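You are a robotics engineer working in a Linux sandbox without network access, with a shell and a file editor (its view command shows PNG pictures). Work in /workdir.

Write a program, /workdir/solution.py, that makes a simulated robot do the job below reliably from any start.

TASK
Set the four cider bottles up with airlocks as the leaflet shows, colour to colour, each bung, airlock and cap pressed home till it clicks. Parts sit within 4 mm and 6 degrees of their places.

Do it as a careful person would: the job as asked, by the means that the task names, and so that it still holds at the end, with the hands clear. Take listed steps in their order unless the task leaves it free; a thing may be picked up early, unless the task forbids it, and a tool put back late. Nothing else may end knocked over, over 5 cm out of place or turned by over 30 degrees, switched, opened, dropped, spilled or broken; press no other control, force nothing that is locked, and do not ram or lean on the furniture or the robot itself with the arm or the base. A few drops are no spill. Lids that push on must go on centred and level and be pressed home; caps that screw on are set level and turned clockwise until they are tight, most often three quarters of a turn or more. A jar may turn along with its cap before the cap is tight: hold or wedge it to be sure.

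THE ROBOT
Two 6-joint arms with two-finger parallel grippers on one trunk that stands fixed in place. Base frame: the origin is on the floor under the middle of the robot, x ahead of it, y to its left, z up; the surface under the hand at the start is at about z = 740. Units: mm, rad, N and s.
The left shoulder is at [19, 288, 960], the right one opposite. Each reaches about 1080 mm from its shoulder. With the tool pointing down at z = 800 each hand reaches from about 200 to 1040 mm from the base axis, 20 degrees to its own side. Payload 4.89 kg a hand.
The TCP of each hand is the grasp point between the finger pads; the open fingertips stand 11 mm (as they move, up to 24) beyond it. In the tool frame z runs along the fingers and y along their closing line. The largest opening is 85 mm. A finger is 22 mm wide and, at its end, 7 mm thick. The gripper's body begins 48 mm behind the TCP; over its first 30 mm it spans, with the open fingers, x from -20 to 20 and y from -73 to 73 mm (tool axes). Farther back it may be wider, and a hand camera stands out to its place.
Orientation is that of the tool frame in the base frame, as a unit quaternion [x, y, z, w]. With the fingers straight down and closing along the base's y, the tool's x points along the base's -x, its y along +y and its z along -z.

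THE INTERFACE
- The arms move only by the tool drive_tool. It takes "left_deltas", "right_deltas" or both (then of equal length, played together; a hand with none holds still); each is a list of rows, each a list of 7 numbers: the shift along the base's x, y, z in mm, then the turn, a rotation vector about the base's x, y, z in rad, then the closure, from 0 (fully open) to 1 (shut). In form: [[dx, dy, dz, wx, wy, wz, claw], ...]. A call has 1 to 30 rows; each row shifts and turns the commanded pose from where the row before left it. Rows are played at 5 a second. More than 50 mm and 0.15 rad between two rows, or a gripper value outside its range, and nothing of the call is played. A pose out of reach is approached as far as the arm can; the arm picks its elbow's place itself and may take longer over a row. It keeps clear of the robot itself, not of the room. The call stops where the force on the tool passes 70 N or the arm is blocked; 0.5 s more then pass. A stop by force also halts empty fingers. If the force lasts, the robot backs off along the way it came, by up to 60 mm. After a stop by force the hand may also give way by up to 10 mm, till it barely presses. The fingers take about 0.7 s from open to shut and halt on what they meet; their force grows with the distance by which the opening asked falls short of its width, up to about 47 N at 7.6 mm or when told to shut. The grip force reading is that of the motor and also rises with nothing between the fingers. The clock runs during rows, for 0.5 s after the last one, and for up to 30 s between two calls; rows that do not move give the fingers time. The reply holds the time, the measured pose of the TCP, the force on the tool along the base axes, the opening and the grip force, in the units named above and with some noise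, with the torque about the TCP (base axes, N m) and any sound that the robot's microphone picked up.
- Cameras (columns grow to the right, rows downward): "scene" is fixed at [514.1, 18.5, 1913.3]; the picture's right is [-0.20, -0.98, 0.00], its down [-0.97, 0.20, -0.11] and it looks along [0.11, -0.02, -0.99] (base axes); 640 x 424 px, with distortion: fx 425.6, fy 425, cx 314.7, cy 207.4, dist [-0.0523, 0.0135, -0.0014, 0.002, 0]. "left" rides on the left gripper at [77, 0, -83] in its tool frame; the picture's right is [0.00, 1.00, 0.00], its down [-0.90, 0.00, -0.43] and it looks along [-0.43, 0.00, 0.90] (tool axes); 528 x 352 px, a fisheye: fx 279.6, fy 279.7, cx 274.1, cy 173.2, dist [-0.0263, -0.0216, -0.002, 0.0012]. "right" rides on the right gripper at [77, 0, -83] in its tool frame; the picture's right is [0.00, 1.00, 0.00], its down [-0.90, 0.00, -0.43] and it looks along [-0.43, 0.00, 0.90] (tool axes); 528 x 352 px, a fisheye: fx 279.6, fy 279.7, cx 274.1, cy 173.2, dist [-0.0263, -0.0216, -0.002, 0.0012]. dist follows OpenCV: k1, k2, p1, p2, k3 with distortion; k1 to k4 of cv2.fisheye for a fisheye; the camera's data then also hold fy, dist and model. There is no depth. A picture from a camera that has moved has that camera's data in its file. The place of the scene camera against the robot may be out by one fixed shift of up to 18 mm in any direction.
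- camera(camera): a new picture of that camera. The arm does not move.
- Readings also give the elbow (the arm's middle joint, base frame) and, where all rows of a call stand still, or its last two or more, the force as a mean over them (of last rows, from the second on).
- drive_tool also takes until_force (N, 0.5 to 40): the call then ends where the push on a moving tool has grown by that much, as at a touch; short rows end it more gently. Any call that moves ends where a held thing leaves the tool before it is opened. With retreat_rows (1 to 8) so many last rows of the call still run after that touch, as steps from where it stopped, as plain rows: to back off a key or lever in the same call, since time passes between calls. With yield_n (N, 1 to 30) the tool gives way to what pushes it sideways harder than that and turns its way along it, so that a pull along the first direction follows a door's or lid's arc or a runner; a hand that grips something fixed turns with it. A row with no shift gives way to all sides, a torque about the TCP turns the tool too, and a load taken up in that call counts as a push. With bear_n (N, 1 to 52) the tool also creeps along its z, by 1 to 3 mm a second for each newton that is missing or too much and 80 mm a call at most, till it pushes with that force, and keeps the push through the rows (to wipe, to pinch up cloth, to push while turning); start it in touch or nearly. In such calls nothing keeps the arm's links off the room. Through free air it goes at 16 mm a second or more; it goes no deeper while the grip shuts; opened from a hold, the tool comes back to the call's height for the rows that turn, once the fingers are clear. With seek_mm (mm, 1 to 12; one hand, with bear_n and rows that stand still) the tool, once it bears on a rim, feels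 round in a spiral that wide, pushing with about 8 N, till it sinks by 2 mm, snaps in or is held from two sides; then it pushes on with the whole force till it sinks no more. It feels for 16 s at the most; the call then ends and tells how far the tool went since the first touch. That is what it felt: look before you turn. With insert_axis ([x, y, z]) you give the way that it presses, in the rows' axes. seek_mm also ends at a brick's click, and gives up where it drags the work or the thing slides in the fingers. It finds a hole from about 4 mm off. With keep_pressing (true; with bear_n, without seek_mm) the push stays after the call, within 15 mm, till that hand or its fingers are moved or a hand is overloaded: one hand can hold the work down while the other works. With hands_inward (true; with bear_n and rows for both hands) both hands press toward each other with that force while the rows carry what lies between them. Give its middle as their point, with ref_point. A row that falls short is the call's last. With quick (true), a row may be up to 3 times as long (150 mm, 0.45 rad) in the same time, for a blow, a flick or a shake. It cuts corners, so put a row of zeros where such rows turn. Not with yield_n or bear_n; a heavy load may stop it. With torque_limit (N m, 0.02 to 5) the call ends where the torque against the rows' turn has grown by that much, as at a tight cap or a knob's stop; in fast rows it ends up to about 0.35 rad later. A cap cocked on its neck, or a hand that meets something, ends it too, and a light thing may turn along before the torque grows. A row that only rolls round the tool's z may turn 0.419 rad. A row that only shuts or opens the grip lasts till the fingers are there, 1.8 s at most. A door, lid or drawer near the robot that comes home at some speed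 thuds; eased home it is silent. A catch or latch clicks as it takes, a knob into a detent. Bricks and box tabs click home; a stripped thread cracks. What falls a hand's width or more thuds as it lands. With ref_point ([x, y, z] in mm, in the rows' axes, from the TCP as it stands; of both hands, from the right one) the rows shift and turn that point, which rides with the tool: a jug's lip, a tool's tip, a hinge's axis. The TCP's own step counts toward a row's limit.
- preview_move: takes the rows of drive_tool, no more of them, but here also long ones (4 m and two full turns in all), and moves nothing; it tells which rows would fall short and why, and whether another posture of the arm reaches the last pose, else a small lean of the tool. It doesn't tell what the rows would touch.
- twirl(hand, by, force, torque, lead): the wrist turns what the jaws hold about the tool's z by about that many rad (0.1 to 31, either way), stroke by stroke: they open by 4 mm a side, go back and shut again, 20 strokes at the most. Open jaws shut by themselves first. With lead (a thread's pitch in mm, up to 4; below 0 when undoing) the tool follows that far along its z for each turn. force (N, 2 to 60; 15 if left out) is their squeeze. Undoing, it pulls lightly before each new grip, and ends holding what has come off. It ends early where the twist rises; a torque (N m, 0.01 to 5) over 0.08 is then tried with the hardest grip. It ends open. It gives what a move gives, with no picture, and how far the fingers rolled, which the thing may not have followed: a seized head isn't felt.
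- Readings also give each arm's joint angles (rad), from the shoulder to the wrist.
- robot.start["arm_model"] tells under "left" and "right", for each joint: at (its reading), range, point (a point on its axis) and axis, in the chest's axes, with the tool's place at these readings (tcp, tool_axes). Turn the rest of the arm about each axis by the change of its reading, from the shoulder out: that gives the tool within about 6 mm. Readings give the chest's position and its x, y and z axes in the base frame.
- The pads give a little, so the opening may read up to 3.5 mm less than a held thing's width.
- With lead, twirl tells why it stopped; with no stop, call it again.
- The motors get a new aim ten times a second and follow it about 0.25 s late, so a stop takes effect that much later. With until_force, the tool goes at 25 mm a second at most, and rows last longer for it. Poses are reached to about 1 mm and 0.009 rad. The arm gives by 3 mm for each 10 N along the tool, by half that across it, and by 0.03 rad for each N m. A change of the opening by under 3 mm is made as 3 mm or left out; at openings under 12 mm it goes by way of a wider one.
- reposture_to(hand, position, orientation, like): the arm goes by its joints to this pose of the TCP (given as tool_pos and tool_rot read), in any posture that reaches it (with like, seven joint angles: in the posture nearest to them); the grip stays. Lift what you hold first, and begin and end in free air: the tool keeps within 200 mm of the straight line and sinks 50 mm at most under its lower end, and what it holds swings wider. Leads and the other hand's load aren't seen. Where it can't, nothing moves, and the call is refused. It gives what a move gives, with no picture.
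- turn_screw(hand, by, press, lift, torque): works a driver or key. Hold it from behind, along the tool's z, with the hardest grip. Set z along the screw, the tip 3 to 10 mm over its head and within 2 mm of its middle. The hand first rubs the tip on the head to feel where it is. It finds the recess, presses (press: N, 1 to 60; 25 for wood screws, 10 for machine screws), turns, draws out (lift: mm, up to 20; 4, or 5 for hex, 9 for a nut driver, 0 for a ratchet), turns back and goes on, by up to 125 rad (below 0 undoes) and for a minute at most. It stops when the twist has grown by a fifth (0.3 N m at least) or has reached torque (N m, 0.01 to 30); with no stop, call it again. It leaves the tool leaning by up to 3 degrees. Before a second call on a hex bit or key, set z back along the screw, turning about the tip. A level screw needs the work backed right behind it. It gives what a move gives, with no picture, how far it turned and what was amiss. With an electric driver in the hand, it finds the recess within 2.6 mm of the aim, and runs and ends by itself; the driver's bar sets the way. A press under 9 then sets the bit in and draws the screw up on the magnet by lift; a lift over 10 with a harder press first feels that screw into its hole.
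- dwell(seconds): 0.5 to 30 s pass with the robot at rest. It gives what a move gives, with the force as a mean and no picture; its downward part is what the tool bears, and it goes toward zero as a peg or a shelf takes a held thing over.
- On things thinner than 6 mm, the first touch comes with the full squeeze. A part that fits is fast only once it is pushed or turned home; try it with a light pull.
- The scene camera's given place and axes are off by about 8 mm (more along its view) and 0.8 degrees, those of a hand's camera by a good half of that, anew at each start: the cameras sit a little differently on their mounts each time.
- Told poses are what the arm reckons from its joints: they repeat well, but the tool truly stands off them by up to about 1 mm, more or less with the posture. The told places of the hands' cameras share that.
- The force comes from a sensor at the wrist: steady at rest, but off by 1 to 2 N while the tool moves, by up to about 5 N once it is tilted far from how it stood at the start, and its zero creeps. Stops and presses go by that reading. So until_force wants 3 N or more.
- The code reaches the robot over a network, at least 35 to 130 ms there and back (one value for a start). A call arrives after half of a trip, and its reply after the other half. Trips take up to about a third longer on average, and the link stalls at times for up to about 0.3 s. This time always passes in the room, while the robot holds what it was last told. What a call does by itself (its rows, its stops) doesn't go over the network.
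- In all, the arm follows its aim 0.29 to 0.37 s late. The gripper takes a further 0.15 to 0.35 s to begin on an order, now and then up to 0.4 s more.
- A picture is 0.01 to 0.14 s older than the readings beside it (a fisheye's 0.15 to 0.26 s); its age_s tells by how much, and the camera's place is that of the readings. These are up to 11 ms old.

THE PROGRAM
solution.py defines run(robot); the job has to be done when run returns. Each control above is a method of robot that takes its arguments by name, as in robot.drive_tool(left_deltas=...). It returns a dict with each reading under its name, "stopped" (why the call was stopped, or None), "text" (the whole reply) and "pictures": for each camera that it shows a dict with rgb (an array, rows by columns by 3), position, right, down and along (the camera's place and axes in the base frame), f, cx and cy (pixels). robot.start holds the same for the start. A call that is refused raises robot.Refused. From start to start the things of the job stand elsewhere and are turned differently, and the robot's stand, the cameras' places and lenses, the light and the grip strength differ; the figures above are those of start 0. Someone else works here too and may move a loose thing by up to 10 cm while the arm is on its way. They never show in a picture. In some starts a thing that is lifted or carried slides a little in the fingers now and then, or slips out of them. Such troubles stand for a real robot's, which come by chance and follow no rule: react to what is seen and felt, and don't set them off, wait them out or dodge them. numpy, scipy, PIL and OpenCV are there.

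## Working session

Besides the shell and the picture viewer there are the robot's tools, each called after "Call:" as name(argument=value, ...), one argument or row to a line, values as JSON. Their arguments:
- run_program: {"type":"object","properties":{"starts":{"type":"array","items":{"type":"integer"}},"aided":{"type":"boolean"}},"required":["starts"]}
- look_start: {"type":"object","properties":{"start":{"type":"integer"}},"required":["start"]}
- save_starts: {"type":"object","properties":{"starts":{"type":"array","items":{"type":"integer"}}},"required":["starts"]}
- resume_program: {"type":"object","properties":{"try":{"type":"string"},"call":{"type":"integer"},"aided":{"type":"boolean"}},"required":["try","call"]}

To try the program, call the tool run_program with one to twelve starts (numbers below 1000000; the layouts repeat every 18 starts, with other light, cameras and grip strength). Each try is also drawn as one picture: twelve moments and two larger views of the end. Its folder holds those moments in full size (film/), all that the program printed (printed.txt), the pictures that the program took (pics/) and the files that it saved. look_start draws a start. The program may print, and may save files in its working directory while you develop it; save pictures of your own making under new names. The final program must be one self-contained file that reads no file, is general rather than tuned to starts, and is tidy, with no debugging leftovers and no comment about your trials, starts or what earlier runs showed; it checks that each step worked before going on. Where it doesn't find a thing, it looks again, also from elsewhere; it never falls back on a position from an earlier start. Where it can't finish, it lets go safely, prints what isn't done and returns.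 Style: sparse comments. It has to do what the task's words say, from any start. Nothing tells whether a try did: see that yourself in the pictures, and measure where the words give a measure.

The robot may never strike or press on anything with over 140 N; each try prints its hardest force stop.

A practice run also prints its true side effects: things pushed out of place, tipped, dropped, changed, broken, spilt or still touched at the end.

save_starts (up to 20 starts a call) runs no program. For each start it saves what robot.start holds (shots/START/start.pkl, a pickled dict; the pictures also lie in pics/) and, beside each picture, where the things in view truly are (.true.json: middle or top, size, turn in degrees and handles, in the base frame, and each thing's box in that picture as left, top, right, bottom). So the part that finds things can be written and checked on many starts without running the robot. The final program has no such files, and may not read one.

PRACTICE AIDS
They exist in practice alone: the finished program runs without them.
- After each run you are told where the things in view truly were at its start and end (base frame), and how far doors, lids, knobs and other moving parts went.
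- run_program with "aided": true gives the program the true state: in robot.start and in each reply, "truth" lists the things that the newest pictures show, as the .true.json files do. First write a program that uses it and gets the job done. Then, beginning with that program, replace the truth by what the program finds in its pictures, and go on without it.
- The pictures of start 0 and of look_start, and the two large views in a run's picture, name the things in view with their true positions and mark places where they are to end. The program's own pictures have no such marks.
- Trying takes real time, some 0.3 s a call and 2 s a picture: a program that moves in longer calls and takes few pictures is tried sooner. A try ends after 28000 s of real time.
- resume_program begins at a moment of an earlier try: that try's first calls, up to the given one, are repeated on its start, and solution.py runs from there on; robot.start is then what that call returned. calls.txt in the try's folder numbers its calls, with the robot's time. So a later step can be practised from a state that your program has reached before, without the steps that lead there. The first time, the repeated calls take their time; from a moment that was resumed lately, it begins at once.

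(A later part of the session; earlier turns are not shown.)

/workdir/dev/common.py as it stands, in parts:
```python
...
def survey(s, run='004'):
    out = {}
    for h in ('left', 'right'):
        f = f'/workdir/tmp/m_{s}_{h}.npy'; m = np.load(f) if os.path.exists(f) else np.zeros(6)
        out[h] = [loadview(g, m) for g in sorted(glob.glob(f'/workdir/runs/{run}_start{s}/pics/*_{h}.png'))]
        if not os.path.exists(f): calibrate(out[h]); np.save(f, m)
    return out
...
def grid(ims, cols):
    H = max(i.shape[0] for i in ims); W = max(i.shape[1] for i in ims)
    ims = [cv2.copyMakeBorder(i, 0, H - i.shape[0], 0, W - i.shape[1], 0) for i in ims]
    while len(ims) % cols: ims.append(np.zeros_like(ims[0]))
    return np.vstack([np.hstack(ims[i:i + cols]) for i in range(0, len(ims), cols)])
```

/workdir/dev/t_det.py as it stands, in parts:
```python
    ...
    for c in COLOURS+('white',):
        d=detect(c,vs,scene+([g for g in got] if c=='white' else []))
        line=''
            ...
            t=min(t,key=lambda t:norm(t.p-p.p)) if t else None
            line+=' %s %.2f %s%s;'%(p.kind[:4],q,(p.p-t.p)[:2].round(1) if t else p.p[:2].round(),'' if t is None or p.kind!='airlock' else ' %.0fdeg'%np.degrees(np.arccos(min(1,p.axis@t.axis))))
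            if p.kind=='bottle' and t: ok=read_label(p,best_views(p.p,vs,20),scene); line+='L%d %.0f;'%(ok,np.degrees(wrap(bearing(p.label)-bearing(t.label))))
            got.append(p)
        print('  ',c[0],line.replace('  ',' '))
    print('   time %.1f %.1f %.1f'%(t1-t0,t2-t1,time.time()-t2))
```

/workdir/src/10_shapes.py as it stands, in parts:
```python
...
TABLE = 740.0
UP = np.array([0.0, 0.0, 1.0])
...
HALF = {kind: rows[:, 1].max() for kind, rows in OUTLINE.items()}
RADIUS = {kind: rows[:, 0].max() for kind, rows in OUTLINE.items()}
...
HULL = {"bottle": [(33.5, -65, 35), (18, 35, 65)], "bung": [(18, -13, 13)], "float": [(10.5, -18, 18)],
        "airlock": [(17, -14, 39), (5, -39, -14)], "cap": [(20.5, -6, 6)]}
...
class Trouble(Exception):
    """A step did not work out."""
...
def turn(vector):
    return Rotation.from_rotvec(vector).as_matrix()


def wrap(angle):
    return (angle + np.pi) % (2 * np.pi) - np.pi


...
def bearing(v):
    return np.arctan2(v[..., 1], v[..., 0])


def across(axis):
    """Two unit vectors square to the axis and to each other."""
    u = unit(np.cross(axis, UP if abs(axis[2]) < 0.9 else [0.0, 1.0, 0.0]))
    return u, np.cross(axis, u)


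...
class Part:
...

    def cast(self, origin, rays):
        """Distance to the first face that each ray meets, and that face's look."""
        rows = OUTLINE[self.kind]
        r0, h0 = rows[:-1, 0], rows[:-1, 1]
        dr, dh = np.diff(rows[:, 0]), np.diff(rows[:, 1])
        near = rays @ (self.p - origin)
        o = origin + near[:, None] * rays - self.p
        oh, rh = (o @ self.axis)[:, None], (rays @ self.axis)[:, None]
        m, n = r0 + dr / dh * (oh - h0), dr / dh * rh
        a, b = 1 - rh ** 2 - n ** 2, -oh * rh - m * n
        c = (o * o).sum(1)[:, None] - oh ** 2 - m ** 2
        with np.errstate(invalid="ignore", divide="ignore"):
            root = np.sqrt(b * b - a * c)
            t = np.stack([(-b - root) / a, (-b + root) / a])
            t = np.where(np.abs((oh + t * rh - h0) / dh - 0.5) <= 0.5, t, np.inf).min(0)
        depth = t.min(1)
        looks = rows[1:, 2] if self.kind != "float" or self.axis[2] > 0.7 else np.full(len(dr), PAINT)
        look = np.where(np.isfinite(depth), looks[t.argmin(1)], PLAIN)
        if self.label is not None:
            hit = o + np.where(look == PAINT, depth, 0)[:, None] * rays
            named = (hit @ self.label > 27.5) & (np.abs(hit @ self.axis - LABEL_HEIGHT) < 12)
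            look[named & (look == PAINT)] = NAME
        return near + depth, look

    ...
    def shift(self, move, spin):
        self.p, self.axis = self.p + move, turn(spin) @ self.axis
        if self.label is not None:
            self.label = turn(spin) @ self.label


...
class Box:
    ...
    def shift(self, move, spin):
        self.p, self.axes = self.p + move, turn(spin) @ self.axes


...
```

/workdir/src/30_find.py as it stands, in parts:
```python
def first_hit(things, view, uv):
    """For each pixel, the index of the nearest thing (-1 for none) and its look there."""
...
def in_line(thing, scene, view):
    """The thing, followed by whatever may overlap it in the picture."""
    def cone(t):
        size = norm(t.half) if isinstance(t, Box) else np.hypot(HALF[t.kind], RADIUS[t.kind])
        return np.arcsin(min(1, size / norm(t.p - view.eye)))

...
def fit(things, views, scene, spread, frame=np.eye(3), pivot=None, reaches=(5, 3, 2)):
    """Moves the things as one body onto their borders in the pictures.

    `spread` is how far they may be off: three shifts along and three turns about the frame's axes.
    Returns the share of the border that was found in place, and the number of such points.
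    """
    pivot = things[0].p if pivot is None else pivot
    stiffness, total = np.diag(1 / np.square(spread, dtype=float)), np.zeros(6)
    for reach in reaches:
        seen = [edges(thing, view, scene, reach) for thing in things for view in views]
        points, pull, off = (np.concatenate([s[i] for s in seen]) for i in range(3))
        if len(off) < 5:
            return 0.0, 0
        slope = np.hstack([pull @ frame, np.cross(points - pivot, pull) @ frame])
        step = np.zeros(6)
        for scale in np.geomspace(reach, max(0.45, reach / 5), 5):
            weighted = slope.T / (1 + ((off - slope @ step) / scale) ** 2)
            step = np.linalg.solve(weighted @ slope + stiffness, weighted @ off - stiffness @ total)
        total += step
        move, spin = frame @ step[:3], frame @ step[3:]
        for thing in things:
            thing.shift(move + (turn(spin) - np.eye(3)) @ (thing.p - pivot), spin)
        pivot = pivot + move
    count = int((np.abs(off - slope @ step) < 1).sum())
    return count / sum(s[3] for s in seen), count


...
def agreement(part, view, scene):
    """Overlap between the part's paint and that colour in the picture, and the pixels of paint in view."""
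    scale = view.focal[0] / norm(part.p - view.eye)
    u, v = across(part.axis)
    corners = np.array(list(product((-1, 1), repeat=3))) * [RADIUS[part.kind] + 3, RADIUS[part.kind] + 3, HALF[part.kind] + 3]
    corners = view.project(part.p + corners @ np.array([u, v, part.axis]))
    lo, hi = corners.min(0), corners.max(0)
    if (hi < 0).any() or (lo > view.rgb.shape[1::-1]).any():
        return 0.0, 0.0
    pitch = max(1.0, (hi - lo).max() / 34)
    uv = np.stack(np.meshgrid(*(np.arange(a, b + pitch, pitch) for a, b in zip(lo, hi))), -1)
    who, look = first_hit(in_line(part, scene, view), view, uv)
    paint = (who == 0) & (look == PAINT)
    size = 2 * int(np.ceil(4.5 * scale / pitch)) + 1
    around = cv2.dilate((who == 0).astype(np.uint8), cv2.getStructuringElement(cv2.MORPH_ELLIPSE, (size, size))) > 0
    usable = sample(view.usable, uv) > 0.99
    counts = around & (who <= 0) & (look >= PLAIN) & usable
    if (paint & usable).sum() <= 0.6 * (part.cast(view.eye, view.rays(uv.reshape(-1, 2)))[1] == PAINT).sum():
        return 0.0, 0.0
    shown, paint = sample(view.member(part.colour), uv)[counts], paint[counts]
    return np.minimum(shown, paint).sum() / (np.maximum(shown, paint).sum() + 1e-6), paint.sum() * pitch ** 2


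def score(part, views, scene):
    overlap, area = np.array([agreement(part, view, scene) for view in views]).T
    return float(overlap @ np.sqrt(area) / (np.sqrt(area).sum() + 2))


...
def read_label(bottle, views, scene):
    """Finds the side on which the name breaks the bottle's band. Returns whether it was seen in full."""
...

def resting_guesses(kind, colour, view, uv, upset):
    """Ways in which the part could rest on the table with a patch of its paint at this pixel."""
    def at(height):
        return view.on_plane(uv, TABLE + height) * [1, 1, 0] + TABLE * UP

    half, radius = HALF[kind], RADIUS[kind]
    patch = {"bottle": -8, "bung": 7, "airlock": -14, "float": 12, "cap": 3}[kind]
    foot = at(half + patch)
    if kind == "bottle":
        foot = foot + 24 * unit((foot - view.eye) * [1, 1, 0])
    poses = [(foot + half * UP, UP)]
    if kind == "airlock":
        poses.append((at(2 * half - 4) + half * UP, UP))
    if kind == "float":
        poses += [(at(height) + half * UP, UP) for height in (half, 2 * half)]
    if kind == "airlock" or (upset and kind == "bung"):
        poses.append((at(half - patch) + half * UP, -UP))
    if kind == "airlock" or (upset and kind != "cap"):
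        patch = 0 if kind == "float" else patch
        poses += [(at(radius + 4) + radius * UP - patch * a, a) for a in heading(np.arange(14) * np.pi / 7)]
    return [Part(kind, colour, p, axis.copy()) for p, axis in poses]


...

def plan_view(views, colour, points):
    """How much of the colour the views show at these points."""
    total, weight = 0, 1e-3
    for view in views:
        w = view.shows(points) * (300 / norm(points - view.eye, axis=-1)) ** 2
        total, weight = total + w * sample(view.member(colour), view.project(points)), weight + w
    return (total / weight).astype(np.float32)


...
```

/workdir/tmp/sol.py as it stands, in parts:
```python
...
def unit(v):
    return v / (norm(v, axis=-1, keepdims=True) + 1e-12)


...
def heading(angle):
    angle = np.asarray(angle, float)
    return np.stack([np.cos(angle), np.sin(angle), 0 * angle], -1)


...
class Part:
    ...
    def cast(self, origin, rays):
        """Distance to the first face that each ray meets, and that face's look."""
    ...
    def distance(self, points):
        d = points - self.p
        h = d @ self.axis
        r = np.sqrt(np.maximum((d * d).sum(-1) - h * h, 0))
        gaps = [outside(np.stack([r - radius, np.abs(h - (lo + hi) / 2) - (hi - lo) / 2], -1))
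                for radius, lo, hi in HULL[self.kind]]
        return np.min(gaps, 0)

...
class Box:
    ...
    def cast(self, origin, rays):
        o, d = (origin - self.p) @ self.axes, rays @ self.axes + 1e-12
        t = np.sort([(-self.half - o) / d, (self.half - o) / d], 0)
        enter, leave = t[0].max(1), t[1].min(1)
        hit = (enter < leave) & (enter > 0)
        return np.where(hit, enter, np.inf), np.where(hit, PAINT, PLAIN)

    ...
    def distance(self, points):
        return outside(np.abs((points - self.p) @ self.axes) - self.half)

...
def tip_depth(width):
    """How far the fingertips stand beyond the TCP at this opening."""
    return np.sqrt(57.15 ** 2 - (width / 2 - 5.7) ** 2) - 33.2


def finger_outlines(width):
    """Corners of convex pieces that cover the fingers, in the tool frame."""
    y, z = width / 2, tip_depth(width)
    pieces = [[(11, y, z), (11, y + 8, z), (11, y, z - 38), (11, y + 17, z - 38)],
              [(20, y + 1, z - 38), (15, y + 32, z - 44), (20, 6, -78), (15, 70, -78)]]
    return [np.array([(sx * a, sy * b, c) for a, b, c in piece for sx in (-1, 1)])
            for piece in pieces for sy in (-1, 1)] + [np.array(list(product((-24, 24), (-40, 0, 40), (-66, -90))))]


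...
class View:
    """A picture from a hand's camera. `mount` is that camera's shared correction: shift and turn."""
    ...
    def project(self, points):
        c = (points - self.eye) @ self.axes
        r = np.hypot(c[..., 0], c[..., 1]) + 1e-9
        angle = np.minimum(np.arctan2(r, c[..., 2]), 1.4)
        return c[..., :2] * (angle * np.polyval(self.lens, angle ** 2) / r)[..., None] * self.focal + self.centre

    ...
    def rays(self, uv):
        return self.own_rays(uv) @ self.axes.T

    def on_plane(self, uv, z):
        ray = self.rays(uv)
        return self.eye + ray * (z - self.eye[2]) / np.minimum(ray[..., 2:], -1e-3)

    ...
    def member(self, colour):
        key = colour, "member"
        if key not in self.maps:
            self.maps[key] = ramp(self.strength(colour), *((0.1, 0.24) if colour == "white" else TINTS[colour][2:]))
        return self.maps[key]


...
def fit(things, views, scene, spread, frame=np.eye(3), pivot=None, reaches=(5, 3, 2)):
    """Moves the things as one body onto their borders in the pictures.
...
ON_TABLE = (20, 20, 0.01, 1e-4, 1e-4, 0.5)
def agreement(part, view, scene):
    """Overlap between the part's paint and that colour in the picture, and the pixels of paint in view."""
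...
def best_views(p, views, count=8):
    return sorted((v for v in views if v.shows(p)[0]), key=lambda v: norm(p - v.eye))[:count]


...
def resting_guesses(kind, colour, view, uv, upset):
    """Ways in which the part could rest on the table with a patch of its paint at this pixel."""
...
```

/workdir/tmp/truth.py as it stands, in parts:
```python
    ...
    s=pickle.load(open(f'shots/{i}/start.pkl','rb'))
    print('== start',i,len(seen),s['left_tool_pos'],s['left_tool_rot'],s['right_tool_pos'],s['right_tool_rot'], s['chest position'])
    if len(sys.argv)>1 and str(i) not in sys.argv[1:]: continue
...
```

View /workdir/tmp/a.png

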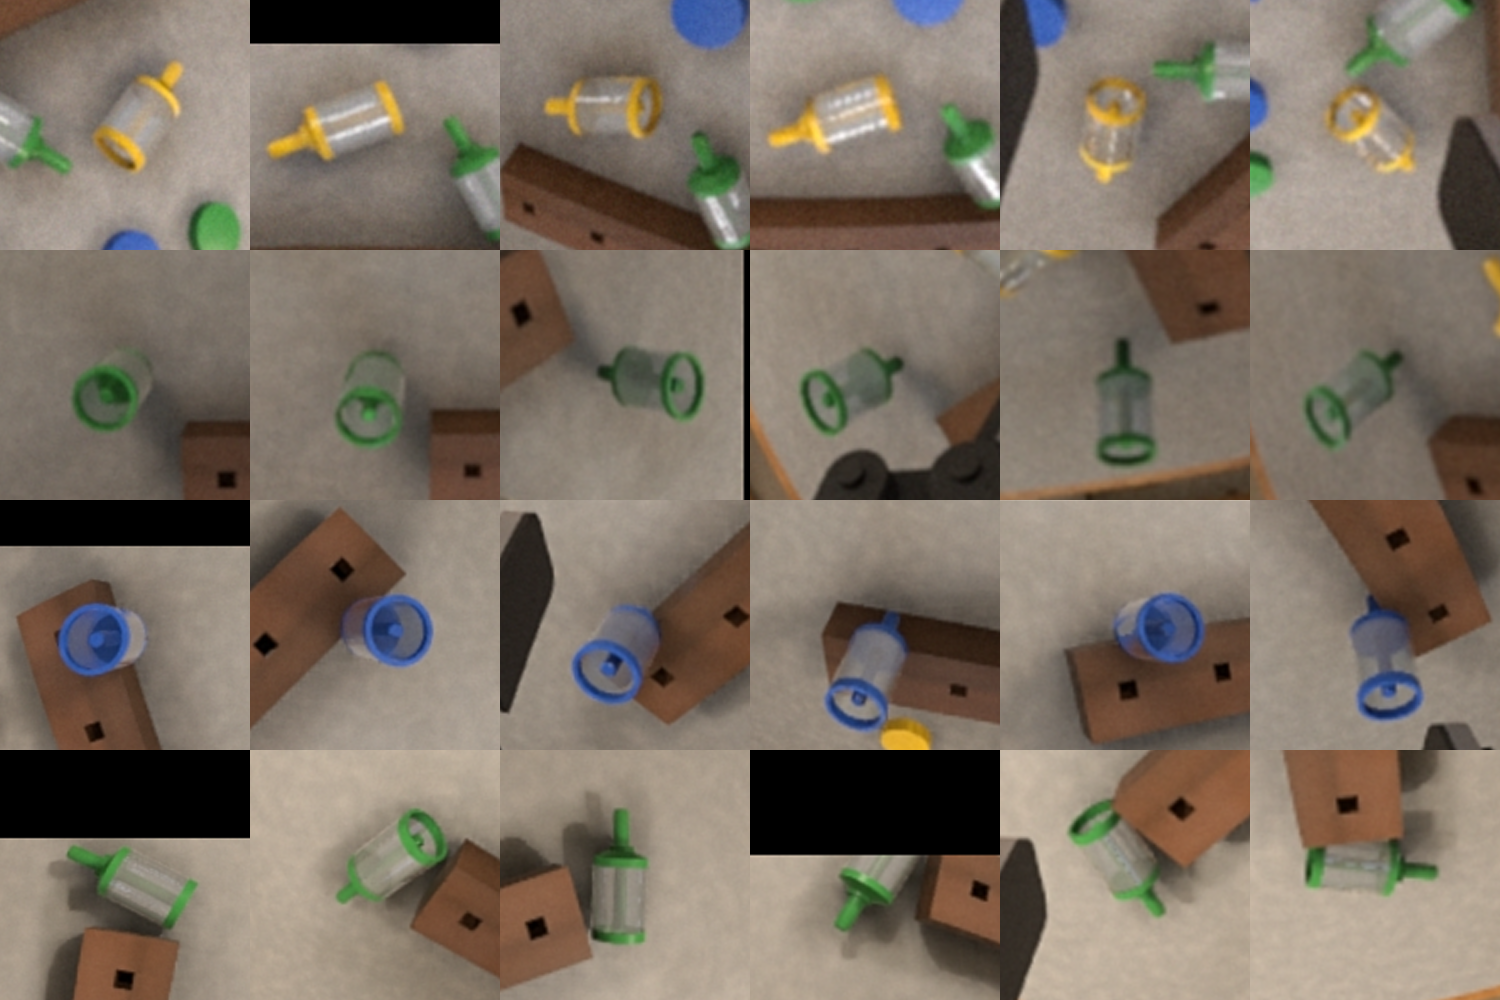

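```bash
cd /workdir/dev; python - <<'E'
from common import *
S=survey(5); vs=S['right']; p=np.array([765,-400,757.])
ims=[]
for v in best_views(p,vs,8):
    mask=(v.member('yellow')*v.usable>0.5).astype(np.uint8)
    _,labels,stats,mid=cv2.connectedComponentsWithStats(mask)
    for i in range(1,len(stats)):
        spot=v.on_plane(mid[i],765)
        if norm(spot-p)<60 and stats[i,4]>15:
            g=resting_guesses('airlock','yellow',v,mid[i],False); m=[agreement(x,v,[])[0] for x in g]; b=g[np.argmax(m)]
            a0=b.axis.copy(); fit([b],[v],[],ON_TABLE,reaches=(7,4,3))
            print(v.name,stats[i,4],round(stats[i,4]*(norm(spot-v.eye)/280)**2),'%.2f'%max(m),a0,b.p,b.axis,'%.2f'%agreement(b,v,[])[0])
    c=v.project(p); r=int(v.focal[0]*60/norm(p-v.eye)); M=np.array([[100/r,0,100-c[0]*100/r],[0,100/r,100-c[1]*100/r]])
    h=v.hsv
    ims.append(np.vstack([cv2.warpAffine(v.rgb[:,:,::-1],M,(200,200))]+[cv2.cvtColor(cv2.warpAffine((np.clip(x,0,1)*255).astype(np.uint8),M,(200,200)),cv2.COLOR_GRAY2BGR) for x in (v.member('yellow'),h[...,1])]))
    w=cv2.warpAffine(h,M,(200,200),flags=0); print('  hue',np.percentile(w[(w[...,1]>0.45)&(w[...,0]>25)&(w[...,0]<80)],[10,50,90],axis=0).T.round(2).tolist())
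cv2.imwrite('../tmp/a.png',grid(ims,8))
E
```

```text
077_right.png 165 270 0.37 [1. 0. 0.] [ 788.96 -447.43  757.  ] [ 0.99 -0.11  0.  ] 0.36
077_right.png 231 330 0.30 [-0.62 -0.78  0.  ] [ 751.75 -406.79  757.  ] [-0.5  -0.86 -0.  ] 0.29
  hue [[42.68, 46.88, 48.5], [0.49, 0.63, 0.74], [0.86, 1.28, 1.5]]
070_right.png 255 349 0.34 [ 0.9  -0.43  0.  ] [ 765.49 -400.41  757.  ] [ 0.96 -0.27 -0.  ] 0.33
070_right.png 152 250 0.27 [1. 0. 0.] [ 795.96 -452.15  757.  ] [ 0.95 -0.32  0.  ] 0.27
  hue [[25.48, 27.89, 46.51], [0.51, 0.6, 0.7], [0.43, 0.54, 1.53]]
049_right.png 117 174 0.25 [-0.9  -0.43  0.  ] [ 736.41 -404.94  757.  ] [-0.82 -0.57  0.  ] 0.29
049_right.png 306 450 0.41 [-0.62 -0.78  0.  ] [ 763.3  -451.58  757.  ] [-0.6 -0.8  0. ] 0.44
  hue [[46.16, 47.87, 49.08], [0.5, 0.65, 0.77], [1.27, 1.5, 1.67]]
000_right.png 107 207 0.23 [ 0.22 -0.97  0.  ] [ 757.26 -399.36  757.  ] [ 0.35 -0.94  0.  ] 0.36
000_right.png 171 345 0.35 [ 0.9  -0.43  0.  ] [ 792.26 -445.86  757.  ] [ 0.97 -0.22 -0.  ] 0.33
  hue [[25.57, 28.61, 46.64], [0.51, 0.57, 0.73], [0.4, 0.52, 1.63]]
059_right.png 43 83 0.14 [-0. -0. -1.] [ 736.13 -348.39  779.  ] [ 0.  0. -1.] 0.15
059_right.png 100 210 0.29 [-1.  0.  0.] [ 736.51 -394.31  757.  ] [-0.94  0.34  0.  ] 0.20
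059_right.png 36 92 0.13 [-0.9  -0.43  0.  ] [ 767.73 -475.1   757.  ] [-0.52 -0.85  0.  ] 0.12
  hue [[26.22, 43.85, 48.78], [0.47, 0.53, 0.66], [0.46, 1.09, 1.52]]
063_right.png 33 67 0.10 [-0.22 -0.97  0.  ] [ 751.74 -403.92  757.  ] [-0.21 -0.98 -0.  ] 0.27
063_right.png 81 178 0.22 [-0.62 -0.78  0.  ] [ 744.05 -404.11  757.  ] [-0.89 -0.45 -0.  ] 0.22
063_right.png 26 68 0.13 [1. 0. 0.] [ 794.78 -452.28  757.  ] [0.98 0.2  0.  ] 0.16
  hue [[41.91, 45.49, 49.23], [0.46, 0.55, 0.68], [0.89, 1.19, 1.45]]
052_right.png 49 111 0.22 [-0.22 -0.97  0.  ] [ 756.01 -399.18  757.  ] [ 0.21 -0.98 -0.  ] 0.35
052_right.png 79 186 0.27 [-0. -0. -1.] [ 757.89 -375.75  779.  ] [-0.  0. -1.] 0.27
052_right.png 57 153 0.21 [1. 0. 0.] [ 790.49 -450.7   757.  ] [ 1.   -0.09  0.  ] 0.21
  hue [[41.15, 45.68, 48.27], [0.47, 0.57, 0.7], [0.99, 1.37, 1.66]]
045_right.png 78 188 0.23 [ 0.62 -0.78  0.  ] [ 757.48 -399.54  757.  ] [ 0.36 -0.93 -0.  ] 0.37
045_right.png 145 362 0.36 [ 0.9  -0.43  0.  ] [ 795.09 -446.08  757.  ] [ 0.98 -0.22 -0.  ] 0.34
  hue [[25.44, 27.65, 46.96], [0.51, 0.58, 0.66], [0.36, 0.47, 1.54]]
```

View /workdir/tmp/a.png

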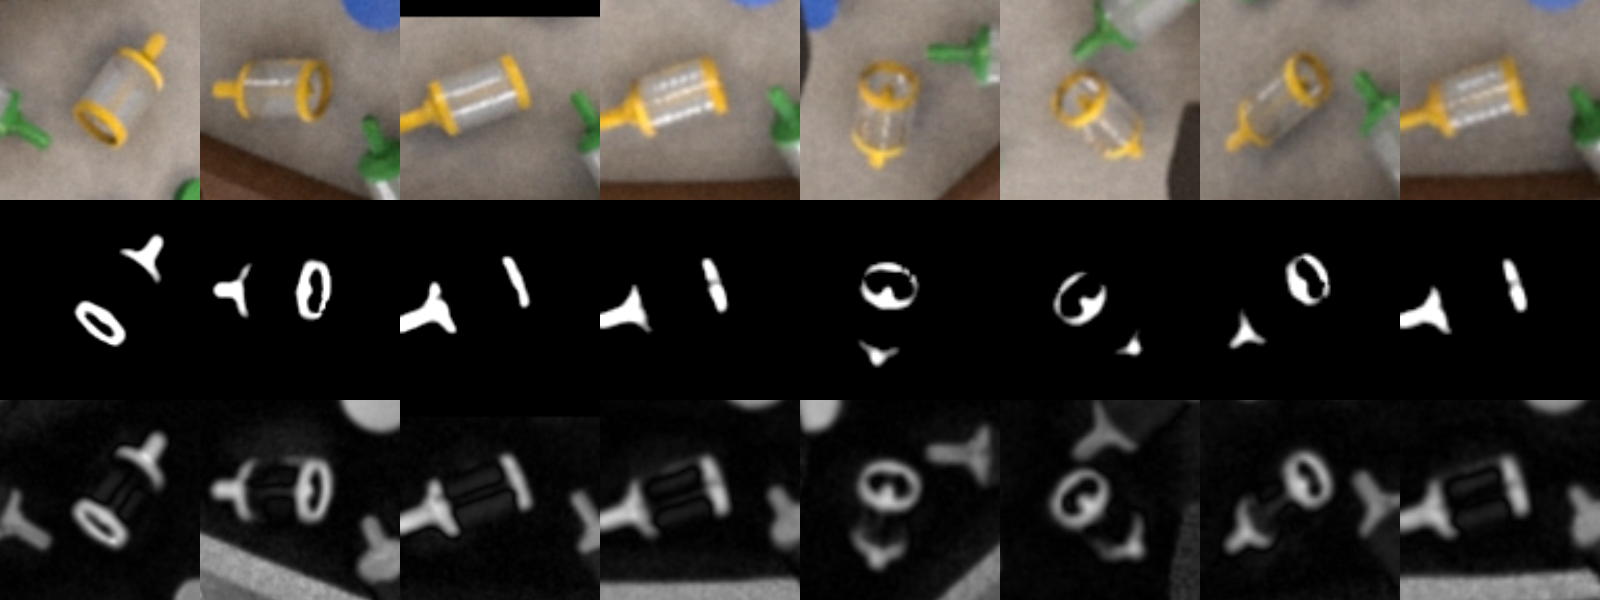

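```bash
cd /workdir && python - <<'E'
s=open('src/30_find.py').read()
s=s.replace('''    who, look = first_hit(in_line(part, scene, view), view, uv)
    paint = (who == 0)''','''    things = in_line(part, scene, view)
    who, look = first_hit(things, view, uv)
    alike = np.array([t is not part and t.colour == part.colour for t in things] + [False])[who]
    paint = (who == 0)''').replace("counts = around & (who <= 0) & (look","counts = around & ~alike & (look")
a=s.index("def resting_guesses("); b=s.index("def plan_view(")
s=s[:a]+'''def resting_guesses(kind, colour, view, uv, neighbours, upset):
    """Ways in which the part could rest on the table with a patch of its paint at this pixel."""
    def at(height, pixel=uv):
        return view.on_plane(pixel, TABLE + height) * [1, 1, 0] + TABLE * UP

    half, radius = HALF[kind], RADIUS[kind]
    patches = {"bottle": [-8], "bung": [7], "airlock": [-5, 15, 35], "float": [0, 12, 18], "cap": [3]}[kind]
    poses = [(at(half + patch) + half * UP, UP) for patch in patches]
    if kind == "bottle":
        poses = [(p + 24 * unit((p - view.eye) * [1, 1, 0]), UP) for p, _ in poses]
    if kind == "airlock":
        spans = at(radius, neighbours) - at(radius)
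        poses += [(at(radius) + radius * UP + s - 36 * unit(s), unit(s)) for s in spans if 38 < norm(s) < 68]
    if upset and kind in ("bung", "airlock"):
        poses.append((at(half - patches[0]) + half * UP, -UP))
    if upset and kind in ("bung", "float", "bottle"):
        poses += [(at(radius + 3) + radius * UP - 3 * a, a) for a in heading(np.arange(12) * np.pi / 6)]
    return [Part(kind, colour, p, axis.copy()) for p, axis in poses]


def on_table(p):
    return 380 < p[0] < 1250 and abs(p[1]) < 850


def play(part):
    """How a part that rests on the table may differ from its estimate."""
    may_lean = (part.kind, part.axis[2] > 0.7) in (("airlock", True), ("bung", False))
    return (20, 20, 2, 0.2, 0.2, 0.5) if may_lean else ON_TABLE


def detect(colour, kinds, views, scene, upset=False):
    """The parts of this colour that rest on the table, surest first, each with its score."""
    found = []
    for view in views:
        mask = (view.member(colour) * view.usable > 0.5).astype(np.uint8)
        if colour == "white":
            mask = cv2.morphologyEx(mask, cv2.MORPH_OPEN, np.ones((5, 5), np.uint8))
        _, labels, stats, middles = cv2.connectedComponentsWithStats(mask)
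        blobs = [i for i in np.argsort(-stats[:, 4]) if i and stats[i, 4] >= 25]
        for i in blobs:
            spot = view.on_plane(middles[i], TABLE + 25)
            area = stats[i, 4] * (norm(spot - view.eye) / view.focal[0]) ** 2
            if not 100 < area < 5000 or norm(spot - view.eye) > 650 or not on_table(spot):
                continue
            sure = [part for part, quality in found if quality > 0.62] + [t for t in scene if t.colour == colour]
            if sure and (first_hit(sure, view, np.argwhere(labels == i)[::5, ::-1] * 1.0)[0] >= 0).mean() > 0.6:
                continue
            ray = view.rays(middles[i:i + 1])
            behind = min(t.cast(view.eye, ray)[0][0] for t in scene) + 45
            for kind in kinds:
                guesses = [g for g in resting_guesses(kind, colour, view, middles[i], middles[blobs], upset)
                           if norm(g.p - view.eye) < behind and all(t.distance(g.p) > 4 for t in scene)]
                marks = [agreement(g, view, scene)[0] for g in guesses]
                if max(marks, default=0) < 0.25:
                    continue
                part = guesses[np.argmax(marks)]
                others = best_views(part.p, views)
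                if not others or fit([part], [view], scene, ON_TABLE, reaches=(7, 4, 3))[0] < 0.3:
                    continue
                if kind == "bottle":
                    read_label(part, others, scene)
                share = fit([part], others, scene, play(part), reaches=(4, 3, 2))[0]
                found.append((part, np.sqrt(share * score(part, others, scene))))
    chosen = []
    for part, quality in sorted(found, key=lambda f: -f[1]):
        if quality > 0.4 and all(min(c.distance(part.p), part.distance(c.p)) > 4 for c, _ in chosen):
            chosen.append((part, quality))
    return chosen


'''+s[b:]
open('src/30_find.py','w').write(s)
s=open('dev/t_det.py').read()
s=s.replace("detect(c,vs,","detect(c,('float',) if c=='white' else ('bottle','bung','airlock','cap'),vs,")
s=s.replace("line+=' %s %.2f %s%s;'%(p.kind[:4],q,(p.p-t.p)[:2].round(1) if t else p.p[:2].round(),'' if t is None or p.kind!='airlock' else ' %.0fdeg'%np.degrees(np.arccos(min(1,p.axis@t.axis))))","line+=' %s %.2f%s%s;'%(p.kind[:3],q,(' e%.1f'%norm(p.p-t.p) if norm(p.p-t.p)>1.8 else '') if t else '',' %s'%p.axis if p.kind=='airlock' and p.axis[2]>.5 else '')")
s=s.replace("        print('  ',c[0],line.replace('  ',' '))","        print(c[0].upper(),line.replace('  ',' '),end=' ')").replace("line+='L%d %.0f;'","line+='' if not ok else 'L%d %.0f;'")
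open('dev/t_det.py','w').write(s)
E
cd dev; (python t_det.py 0 1 3 9 > ../tmp/o1.txt &  python t_det.py 5 12 14 16 > ../tmp/o2.txt; wait); cat ../tmp/o1.txt ../tmp/o2.txt | grep -v ==
```

```text
R  cap 0.93; air 0.90; bot 0.88; bun 0.86; G  cap 0.89; air 0.86; bun 0.84; bot 0.72;L1 -0; Y  bot 0.89; cap 0.88; bun 0.83; air 0.79; B  cap 0.93; bot 0.88;L1 1; air 0.87; bun 0.79; W  flo 0.93; flo 0.92; flo 0.91; flo 0.88;    time 3.8 3.6 12.3
R  cap 0.93; bun 0.84; air 0.82; bot 0.78;L1 -1; G  cap 0.95; air 0.87; bun 0.84; bot 0.82; Y  cap 0.89; bun 0.86; air 0.80; bot 0.78;L1 -2; B  cap 0.95; bun 0.86; bot 0.84;L1 -1; air 0.81; W  flo 0.93; flo 0.90; flo 0.89; flo 0.85;    time 3.8 3.3 9.2
R  cap 0.91; bot 0.89;L1 -1; bun 0.86; air 0.85; G  bot 0.91; cap 0.89; bun 0.89; air 0.74 [0.01 0.01 1. ]; Y  cap 0.94; bun 0.89; bot 0.88; air 0.82; B  cap 0.90; bot 0.90;L1 0; bun 0.85; air 0.83; W  flo 0.92; flo 0.91; flo 0.88; flo 0.88;    time 3.9 3.5 10.0
R  cap 0.94; air 0.89; bun 0.86; bot 0.77;L1 -1; G  cap 0.95; bun 0.87; air 0.87; bot 0.82; Y  cap 0.93; bun 0.89; bot 0.86; air 0.79; B  cap 0.93; bot 0.89; bun 0.85; air 0.77 [-0.08 -0.02 1. ]; W  flo 0.93; flo 0.93; flo 0.93; flo 0.92;    time 3.6 4.3 13.3
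R  cap 0.95; bot 0.85;L1 -0; air 0.83; bun 0.80; G  cap 0.94; air 0.85; bun 0.85; bot 0.77;L1 -1; Y  cap 0.91; bot 0.88; bun 0.85; air 0.77; B  cap 0.95; air 0.86; bot 0.86;L1 -0; bun 0.82; W  flo 0.92; flo 0.92; flo 0.92; flo 0.83;    time 3.1 3.6 12.1
R  cap 0.90; air 0.90; bot 0.89; bun 0.56; G  cap 0.95; bun 0.88; air 0.87; bot 0.77;L1 -1; Y  cap 0.91; bun 0.87; bot 0.82;L1 0; air 0.81; B  cap 0.96; bot 0.87; air 0.80; bun 0.79; W  flo 0.94; flo 0.94; flo 0.94; flo 0.89;    time 3.2 3.1 12.0
R  cap 0.95; air 0.87; bot 0.87; bun 0.70; G  cap 0.91; air 0.86; bun 0.85; bot 0.65;L1 -0; Y  bun 0.89; bot 0.87;L1 0; air 0.83; cap 0.79; B  cap 0.90; air 0.87; bun 0.85; bot 0.82; W  flo 0.94; flo 0.93; flo 0.92; flo 0.91;    time 3.8 3.0 12.0
R  cap 0.96; bot 0.88; bun 0.85; air 0.84; G  cap 0.96; bun 0.90; air 0.87; bot 0.75;L1 1; Y  bot 0.90; bun 0.89; cap 0.88; air 0.81; B  cap 0.91; bot 0.85;L1 -0; air 0.84; bun 0.83; W  flo 0.95; flo 0.94; flo 0.91; flo 0.90;    time 4.9 3.8 10.9
```

```bash
cd /workdir && cat > src/15_hand.py <<'E'
@dataclass
class Pose:
    """One tool pose, or an array of them."""
    p: np.ndarray
    axes: np.ndarray

    def __getitem__(self, index):
        return Pose(self.p[index], self.axes[index])

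    def moved(self, by):
        return Pose(self.p + by, self.axes)

    def place(self, points):
        return self.p[..., None, :] + points @ np.swapaxes(self.axes, -1, -2)


def tool_axes(ahead, pitch, up=UP):
    """Fingers that point against `up` and lean toward `ahead` by the pitch, with the camera behind them."""
    c, s = np.cos(pitch)[..., None], np.sin(pitch)[..., None]
    return np.stack(np.broadcast_arrays(-c * ahead - s * up, np.cross(up, ahead), s * ahead - c * up), -1)


def between(a, b, stride, laps=0):
    """Poses along the straight way from a to b. The turn is a tilt and a twist about the vertical."""
    change = b.axes @ a.axes.T
    twist = wrap(2 * np.arctan2(*Rotation.from_matrix(change).as_quat()[2:])) + 2 * np.pi * laps
    tilt = turn_vector(turn(-twist * UP) @ change)
    count = int(max(norm(b.p - a.p) / stride, np.hypot(twist, norm(tilt)) / 0.14)) + 1
    s = np.linspace(0, 1, count + 1)[1:, None]
    return Pose(a.p + s * (b.p - a.p), turn(s * twist * UP) @ turn(s * tilt) @ a.axes)


LENS = np.array([77.0, 0.0, -83.0])
WIDE = 85.0


def closure(width):
    return float(np.interp(width, [0, 17, 25.1, 34.3, 42.4, 64.5, WIDE], [1, 0.8, 0.7, 0.6, 0.5, 0.25, 0]))


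def tip_depth(width):
    """How far the fingertips stand beyond the TCP at this opening."""
    return np.sqrt(57.15 ** 2 - (width / 2 - 5.7) ** 2) - 33.2


def finger_outlines(width):
    """Corners of convex pieces that cover the fingers, in the tool frame."""
    y, z = width / 2, tip_depth(width)
    pieces = [[(11, y, z), (11, y + 8, z), (11, y, z - 38), (11, y + 17, z - 38)],
              [(20, y + 1, z - 38), (15, y + 32, z - 44), (20, 6, -78), (15, 70, -78)]]
    return [np.array([(sx * a, sy * b, c) for a, b, c in piece for sx in (-1, 1)])
            for piece in pieces for sy in (-1, 1)] + [np.array(list(product((-24, 24), (-40, 0, 40), (-66, -90))))]


def hand_balls(width):
    """Balls (x, y, z, radius) that cover the fingers, the gripper and its camera, in the tool frame."""
    y, z = width / 2, tip_depth(width)
    half = [(x, y + out, z, 0) for x in (-11, 11) for out in (0, 7)]
    half += [(x, y + 3.7, z - back, 3.7) for x in (-7.5, 0, 7.5) for back in (4, 13, 23, 33)]
    half += [(s * x, y + out, z - back, r) for s in (-1, 1)
             for x, out, back, r in ((6, 8, 24, 6), (5, 11, 34, 8), (11, 10, 45, 10), (6, 25, 51, 12))]
    half += [(0, y / 2 + 42, z / 2 - 64, 19), (0, 57, -80, 21), (0, 24, -92, 34), (84, 10, -100, 33)]
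    middle = [(0, 0, -125, 48), (0, 0, -165, 50), (52, 0, -125, 32)]
    return np.vstack([half, np.array(half) * [1, -1, 1, 1], middle])


def part_balls(part):
    """Balls that cover a part, in the base frame."""
    u, v = across(part.axis)
    t = np.arange(10)[:, None] * np.pi / 5
    rings = [part.p + h * part.axis + (r - 4) * (np.cos(t) * u + np.sin(t) * v)
             for r, lo, hi in HULL[part.kind] for h in np.linspace(lo + 4, hi - 4, int((hi - lo) / 25) + 2)]
    return np.insert(np.vstack(rings), 3, 5, axis=1)


def clearance(centres, radii, things):
    """The least gap between each set of balls and the things, and that to the table."""
    gap = np.full(centres.shape[:-2], 100.0)
    lo, hi = centres.reshape(-1, 3).min(0), centres.reshape(-1, 3).max(0)
    for thing in things:
        if norm(thing.p - np.clip(thing.p, lo, hi)) < thing.size + 70:
            gap = np.minimum(gap, (thing.distance(centres) - radii).min(-1))
    return gap, (centres[..., 2] - radii).min(-1) - TABLE


E
cat > src/40_arm.py <<'E'
class Arm:
    """One arm with its gripper and camera. A held part's pose follows the tool."""

    def __init__(self, robot, name):
        self.robot, self.name = robot, name
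        self.side = 1 if name == "left" else -1
        model = robot.start["arm_model"][name]
        points, axes = np.array(model["point"]), np.array(model["axis"])
        self.base = points[0] + robot.start["chest position"]
        self.upper, self.fore = (norm(np.cross(points[i] - points[j], axes[1])) for i, j in ((3, 1), (4, 3)))
        self.offset = (points[5] - points[0]) @ axes[1]
        self.wrist = abs((points[6] - points[5]) @ axes[5])
        self.hand = abs((model["tcp"] - points[5]) @ axes[6])
        self.rest = Pose(np.array([420, 560 * self.side, TABLE + 360]), tool_axes(heading(0), 0))
        self.mount = np.zeros(6)
        self.held, self.claw, self.clicked = None, 0.0, False
        self.read(robot.start)
        self.aim = self.pose

    def read(self, reply):
        pose = Pose(np.array(reply[f"{self.name}_tool_pos"], float),
                    Rotation.from_quat(reply[f"{self.name}_tool_rot"]).as_matrix())
        if self.held:
            change = pose.axes @ self.pose.axes.T
            self.held.shift(pose.p + change @ (self.held.p - self.pose.p) - self.held.p, turn_vector(change))
        self.pose, self.width = pose, reply[f"{self.name}_width"]
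        self.force = np.array(reply[f"{self.name}_contact_force"], float)
        self.torque = np.array(reply[f"{self.name}_ft_torque"], float)
        self.clicked |= any(word in str(reply.get("heard")) for word in ("snap", "click"))

    def posture(self, pose):
        """How hard the poses are for the arm (infinite if out of reach), and points along its wrist and forearm."""
        along = pose.axes[..., 2]
        wrist = pose.p - self.hand * along
        span = norm((wrist - self.base)[..., :2], axis=-1)
        swing = bearing(wrist - self.base) - np.arcsin(np.clip(self.offset / span, -1, 1))
        lateral = heading(swing + np.pi / 2)
        link = unit(np.cross(along, lateral))
        knee = wrist - self.wrist * link
        end = knee - self.offset * lateral
        stretch = norm(end - self.base, axis=-1)
        slack = self.upper + self.fore - stretch
        roll = np.arccos(np.clip(-(link * pose.axes[..., 0]).sum(-1), -1, 1))
        possible = (slack > 10) & (stretch > 200) & (roll < 2.95) & (along[..., 2] < -0.42) & (self.side * swing > -1.05)
        strain = 2 * np.exp(-slack / 15) + np.exp(4 * (roll - 2.9)) + 0.1 * roll + (1 + along[..., 2])
        cosine = np.clip((self.fore ** 2 + stretch ** 2 - self.upper ** 2) / (2 * self.fore * stretch), -1, 1)[..., None]
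        back = unit(self.base - end)
        forearm = cosine * back + np.sqrt(1 - cosine ** 2) * np.cross(lateral, back)
        points = [wrist + 30 * along, wrist - 25 * along, knee + 40 * link, knee - 25 * link, (knee + end) / 2,
                  end - 0.15 * self.offset * lateral] + [end + d * forearm for d in (50, 110, 170, 230)]
        return np.where(possible, strain, np.inf), np.stack(points, -2)

    def gaps(self, pose, width, things, load=None):
        balls = hand_balls(width) if load is None else np.vstack([hand_balls(width), load])
        limb = self.posture(pose)[1]
        return clearance(np.concatenate([pose.place(balls[:, :3]), limb], -2),
                         np.append(balls[:, 3], [55] * limb.shape[-2]), things)

    def drive(self, rows, **options):
        """Plays the rows. Returns whether a touch that was asked for ended them."""
        for i in range(0, len(rows), 30):
            chunk = [[*map(float, row), self.claw] for row in rows[i:i + 30]]
            reply = self.robot.drive_tool(**{f"{self.name}_deltas": chunk}, **options)
            self.read(reply)
            trace(self, reply, len(chunk), options)  #D
            if reply["stopped"]:
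                self.aim = self.pose
            if self.held and self.width < 4:
                part, self.held, self.aim = self.held, None, self.pose
                raise Trouble(f"the {part} is not in the hand")
            if reply["stopped"] and not options:
                raise Trouble(f"the {self.name} arm was stopped: {reply['stopped']}")
            if reply["stopped"]:
                return True
        return False

    def follow(self, way, **options):
        p, axes = np.vstack([[self.aim.p], way.p]), np.vstack([[self.aim.axes], way.axes])
        rows = np.hstack([np.diff(p, axis=0), turn_vector(axes[1:] @ np.swapaxes(axes[:-1], 1, 2))])
        self.aim = way[-1]
        return self.drive(np.vstack([rows, np.zeros(6)]), **options)

    def slide(self, goal, stride=20):
        self.follow(between(self.aim, goal, stride))

    def touch(self, goal, force=5, stride=4):
        return self.follow(between(self.aim, goal, stride), until_force=force)

    def settle(self, goal, within):
        """Corrects the aim till the tool stands at the goal."""
        for _ in range(5):
            if norm(self.pose.p - goal.p) < within and norm(self.pose.axes - goal.axes) < 0.025:
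                return
            if norm(self.pose.p - self.aim.p) > 2 or norm(self.aim.p - goal.p) < 0.01:
                self.aim = self.pose
            self.slide(goal)
        if norm(self.pose.p - goal.p) > within + 2:
            raise Trouble(f"the {self.name} arm falls short")

    def grip(self, width):
        if abs(closure(width) - self.claw) > 0.01:
            self.claw = closure(width)
            self.drive(np.zeros((1, 6)))

    def route(self, goal, things):
        """The lowest clear way to the goal, as three legs: up, across and down."""
        load = None
        if self.held:
            load = part_balls(self.held)
            load[:, :3] = (load[:, :3] - self.pose.p) @ self.pose.axes

        def least_gap(way):
            return np.min(self.gaps(way, self.width, things, load))

        def over(pose, level, pull):
            return pose.moved(max(0, level - pose.p[2]) * UP + pull * unit((self.base - pose.p) * [1, 1, 0]))

        start = self.aim
        needed = min(least_gap(start) - 1.5, 4), 14, min(max(least_gap(goal) - 1.5, 0), 4)
        for level, pull, laps in product(np.arange(min(start.p[2], goal.p[2]), TABLE + 480, 20), (0, 35, 110), (0, 1, -1)):
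            a, b = over(start, level, pull), over(goal, level, pull)
            legs = between(start, a, 20), between(a, b, 30 if self.held else 45, laps), between(b, goal, 20)
            if all(np.isfinite(self.posture(leg)[0][:-1]).all() for leg in legs) and all(
                    least_gap(leg) > gap for leg, gap in zip(legs, needed)):
                return legs
        raise Trouble(f"the {self.name} arm finds no clear way")

    def travel(self, goal, things):
        for leg in self.route(goal, things):
            if len(leg.p) > 1 or norm(leg.p - self.aim.p) + norm(leg.axes - self.aim.axes) > 0.01:
                self.follow(leg)
        self.settle(goal, 3)

    def look(self):
        picture = self.robot.camera(camera=self.name)["pictures"][self.name]
        view = View(picture, self.mount, [self.pose.place(corners) for corners in finger_outlines(self.width)])
        snapshot(self, view)  #D
        return view


E
python - <<'E'
s=open('src/10_shapes.py').read()
s=s.replace('''def wrap(angle):''','''def turn_vector(matrix):
    return Rotation.from_matrix(matrix).as_rotvec()


def wrap(angle):''')
s=s.replace('''    def cast(self, origin, rays):
        """Distance''','''    @property
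    def size(self):
        return np.hypot(HALF[self.kind], RADIUS[self.kind])

    def cast(self, origin, rays):
        """Distance''')
s=s.replace('''    def cast(self, origin, rays):
        o, d''','''    @property
    def size(self):
        return norm(self.half)

    def cast(self, origin, rays):
        o, d''')
open('src/10_shapes.py','w').write(s)
s=open('src/30_find.py').read()
s=s.replace('''        size = norm(t.half) if isinstance(t, Box) else np.hypot(HALF[t.kind], RADIUS[t.kind])
        return np.arcsin(min(1, size / norm''','''        return np.arcsin(min(1, t.size / norm''')
open('src/30_find.py','w').write(s)
E
cat > dev/debug_head.py <<'E'
import pickle, time as _time
np.set_printoptions(suppress=True, precision=2, linewidth=200)
_D = {'log': None, 'n': 0, 'job': None, 't': 0, 'look': 0, 'truth': None, 't0': _time.time()}
def log(*a):
    if _D['log'] is None: _D['log'] = open('log.txt', 'w')
    print(*a, file=_D['log'], flush=True)
def trace(arm, reply, n, options):
    _D['n'] += 1; _D['t'] = reply['t']
    if reply.get('truth'): _D['truth'] = reply['truth']
    log('   .%d t%.0f %s n%d' % (_D['n'], reply['t'], arm.name[0], n), arm.pose.p.round(1), 'e', (arm.pose.p - arm.aim.p).round(1), '%.3f' % norm(turn_vector(arm.pose.axes @ arm.aim.axes.T)), 'F', arm.force.round(1), 'T', arm.torque, 'w', arm.width, options or '', (reply['stopped'] or '')[:110], reply.get('heard') or '')
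def snapshot(arm, view):
    _D['n'] += 1; view.n = _D['n']
    job = _D['job']
    with open('looks.pkl', 'ab') as f:
        pickle.dump(dict(n=_D['n'], arm=arm.name, p=arm.pose.p, axes=arm.pose.axes, width=arm.width, mount=arm.mount.copy(), state=job and dump_state(job)), f)
    log('   .%d look %s' % (_D['n'], arm.name))
def dump_state(job):
    d = lambda t: t and {k: (v.copy() if isinstance(v, np.ndarray) else v) for k, v in vars(t).items()}
    return dict(parts=[d(p) for p in job.parts], stand=d(job.stand), rack=d(job.rack), leaflet=d(job.leaflet), pockets=job.pockets, area=job.area,
                mounts=[a.mount.copy() for a in job.arms], held=[a.held and job.parts.index(a.held) for a in job.arms], claw=[a.claw for a in job.arms])


E
cat > dev/build.py <<'E'
import sys, glob, re
mode = sys.argv[1]
files = sorted(glob.glob('/workdir/src/*.py'))
src = ''.join(open(f).read() for f in files)
if mode == 'final':
    src = ''.join(l for l in src.splitlines(True) if not l.rstrip().endswith('#D')).rstrip() + '\n'
else:
    src += '\n\n' + open('/workdir/dev/debug_head.py').read()
    for f in sys.argv[2:]: src += open(f).read()
open('/workdir/solution.py', 'w').write(src)
compile(src, 'solution.py', 'exec'); print(len(src.splitlines()), 'lines')
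E
cat > tmp/exp.py <<'E'
def run(robot):
    a = Arm(robot, 'left'); rng = np.random.default_rng(0)
    a.slide(Pose(np.array([750., 150, 1000]), tool_axes(heading(0), 0)), 45)
    for size in (30, 8, 3, 1, 0.4):
        log('size', size)
        for i in range(8):
            d = size * heading(rng.uniform(0, 6.28)); log('  d', d)
            a.slide(a.aim.moved(d))
    log('vertical')
    for i in range(4):
        a.touch(a.aim.moved(-8 * UP), stride=2); a.slide(a.aim.moved(8 * UP))
    log('still')
    for i in range(3): a.slide(a.aim)
    log('reach')
    for x, pitch in ((880, 0), (900, 0), (915, 0), (930, 0), (960, 0), (800, 0), (800, 0)):
        g = Pose(np.array([x, 420., 1040]), tool_axes(heading(0), pitch)); log(a.posture(g)[0]); a.slide(g)
E
python dev/build.py dev tmp/exp.py
```

```text
885 lines
```

Call:
run_program(
  starts=[0],
)

```text
start 0: the program ran to its end; ended at 77 s after 59 calls; force stops 0; side effects: none; picture: runs/008_start0/film.png
truly, at the start (base frame, mm): bottle stand middle [805.0, 0.0, 758.0], turned -90.0 degrees; red label bottle middle [692.0, 251.0, 805.0], turned 142.0 degrees; white float middle [601.0, -17.0, 758.0], turned -101.0 degrees; green label bottle middle [707.0, 529.0, 805.0], turned -41.0 degrees; white float middle [567.0, 308.0, 758.0], turned 171.0 degrees; yellow label bottle middle [902.0, 245.0, 805.0], turned 31.0 degrees; white float middle [923.0, -78.0, 758.0], turned 22.0 degrees; blue label bottle middle [658.0, 51.0, 805.0], turned -92.0 degrees; white float middle [762.0, -342.0, 758.0], turned -23.0 degrees; red bung middle [757.0, 350.0, 753.0], turned -112.0 degrees; red airlock middle [706.0, -230.0, 757.0], turned 72.0 degrees; red dust cap middle [709.0, -31.0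, 746.0], turned 98.0 degrees; green bung middle [669.0, 395.0, 753.0], turned 150.0 degrees; green airlock middle [612.0, -150.0, 757.0], turned 88.0 degrees; green dust cap middle [596.0, -388.0, 746.0], turned -29.0 degrees; yellow bung middle [709.0, 150.0, 753.0], turned 16.0 degrees
truly, at the end (base frame, mm): bottle stand middle [805.0, 0.0, 758.0], turned -90.0 degrees; red label bottle middle [692.0, 251.0, 805.0], turned 142.0 degrees; white float middle [601.0, -17.0, 758.0], turned -101.0 degrees; green label bottle middle [707.0, 529.0, 805.0], turned -41.0 degrees; white float middle [567.0, 308.0, 758.0], turned 171.0 degrees; yellow label bottle middle [902.0, 245.0, 805.0], turned 31.0 degrees; white float middle [923.0, -78.0, 758.0], turned 22.0 degrees; blue label bottle middle [658.0, 51.0, 805.0], turned -92.0 degrees; white float middle [762.0, -342.0, 758.0], turned -23.0 degrees; red bung middle [757.0, 350.0, 753.0], turned -112.0 degrees; red airlock middle [706.0, -230.0, 757.0], turned 72.0 degrees; red dust cap middle [709.0, -31.0, 746.0], turned 98.0 degrees; green bung middle [669.0, 395.0, 753.0], turned 150.0 degrees; green airlock middle [612.0, -150.0, 757.0], turned 88.0 degrees; green dust cap middle [596.0, -388.0, 746.0], turned -29.0 degrees; yellow bung middle [709.0, 150.0, 753.0], turned 16.0 degrees
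```

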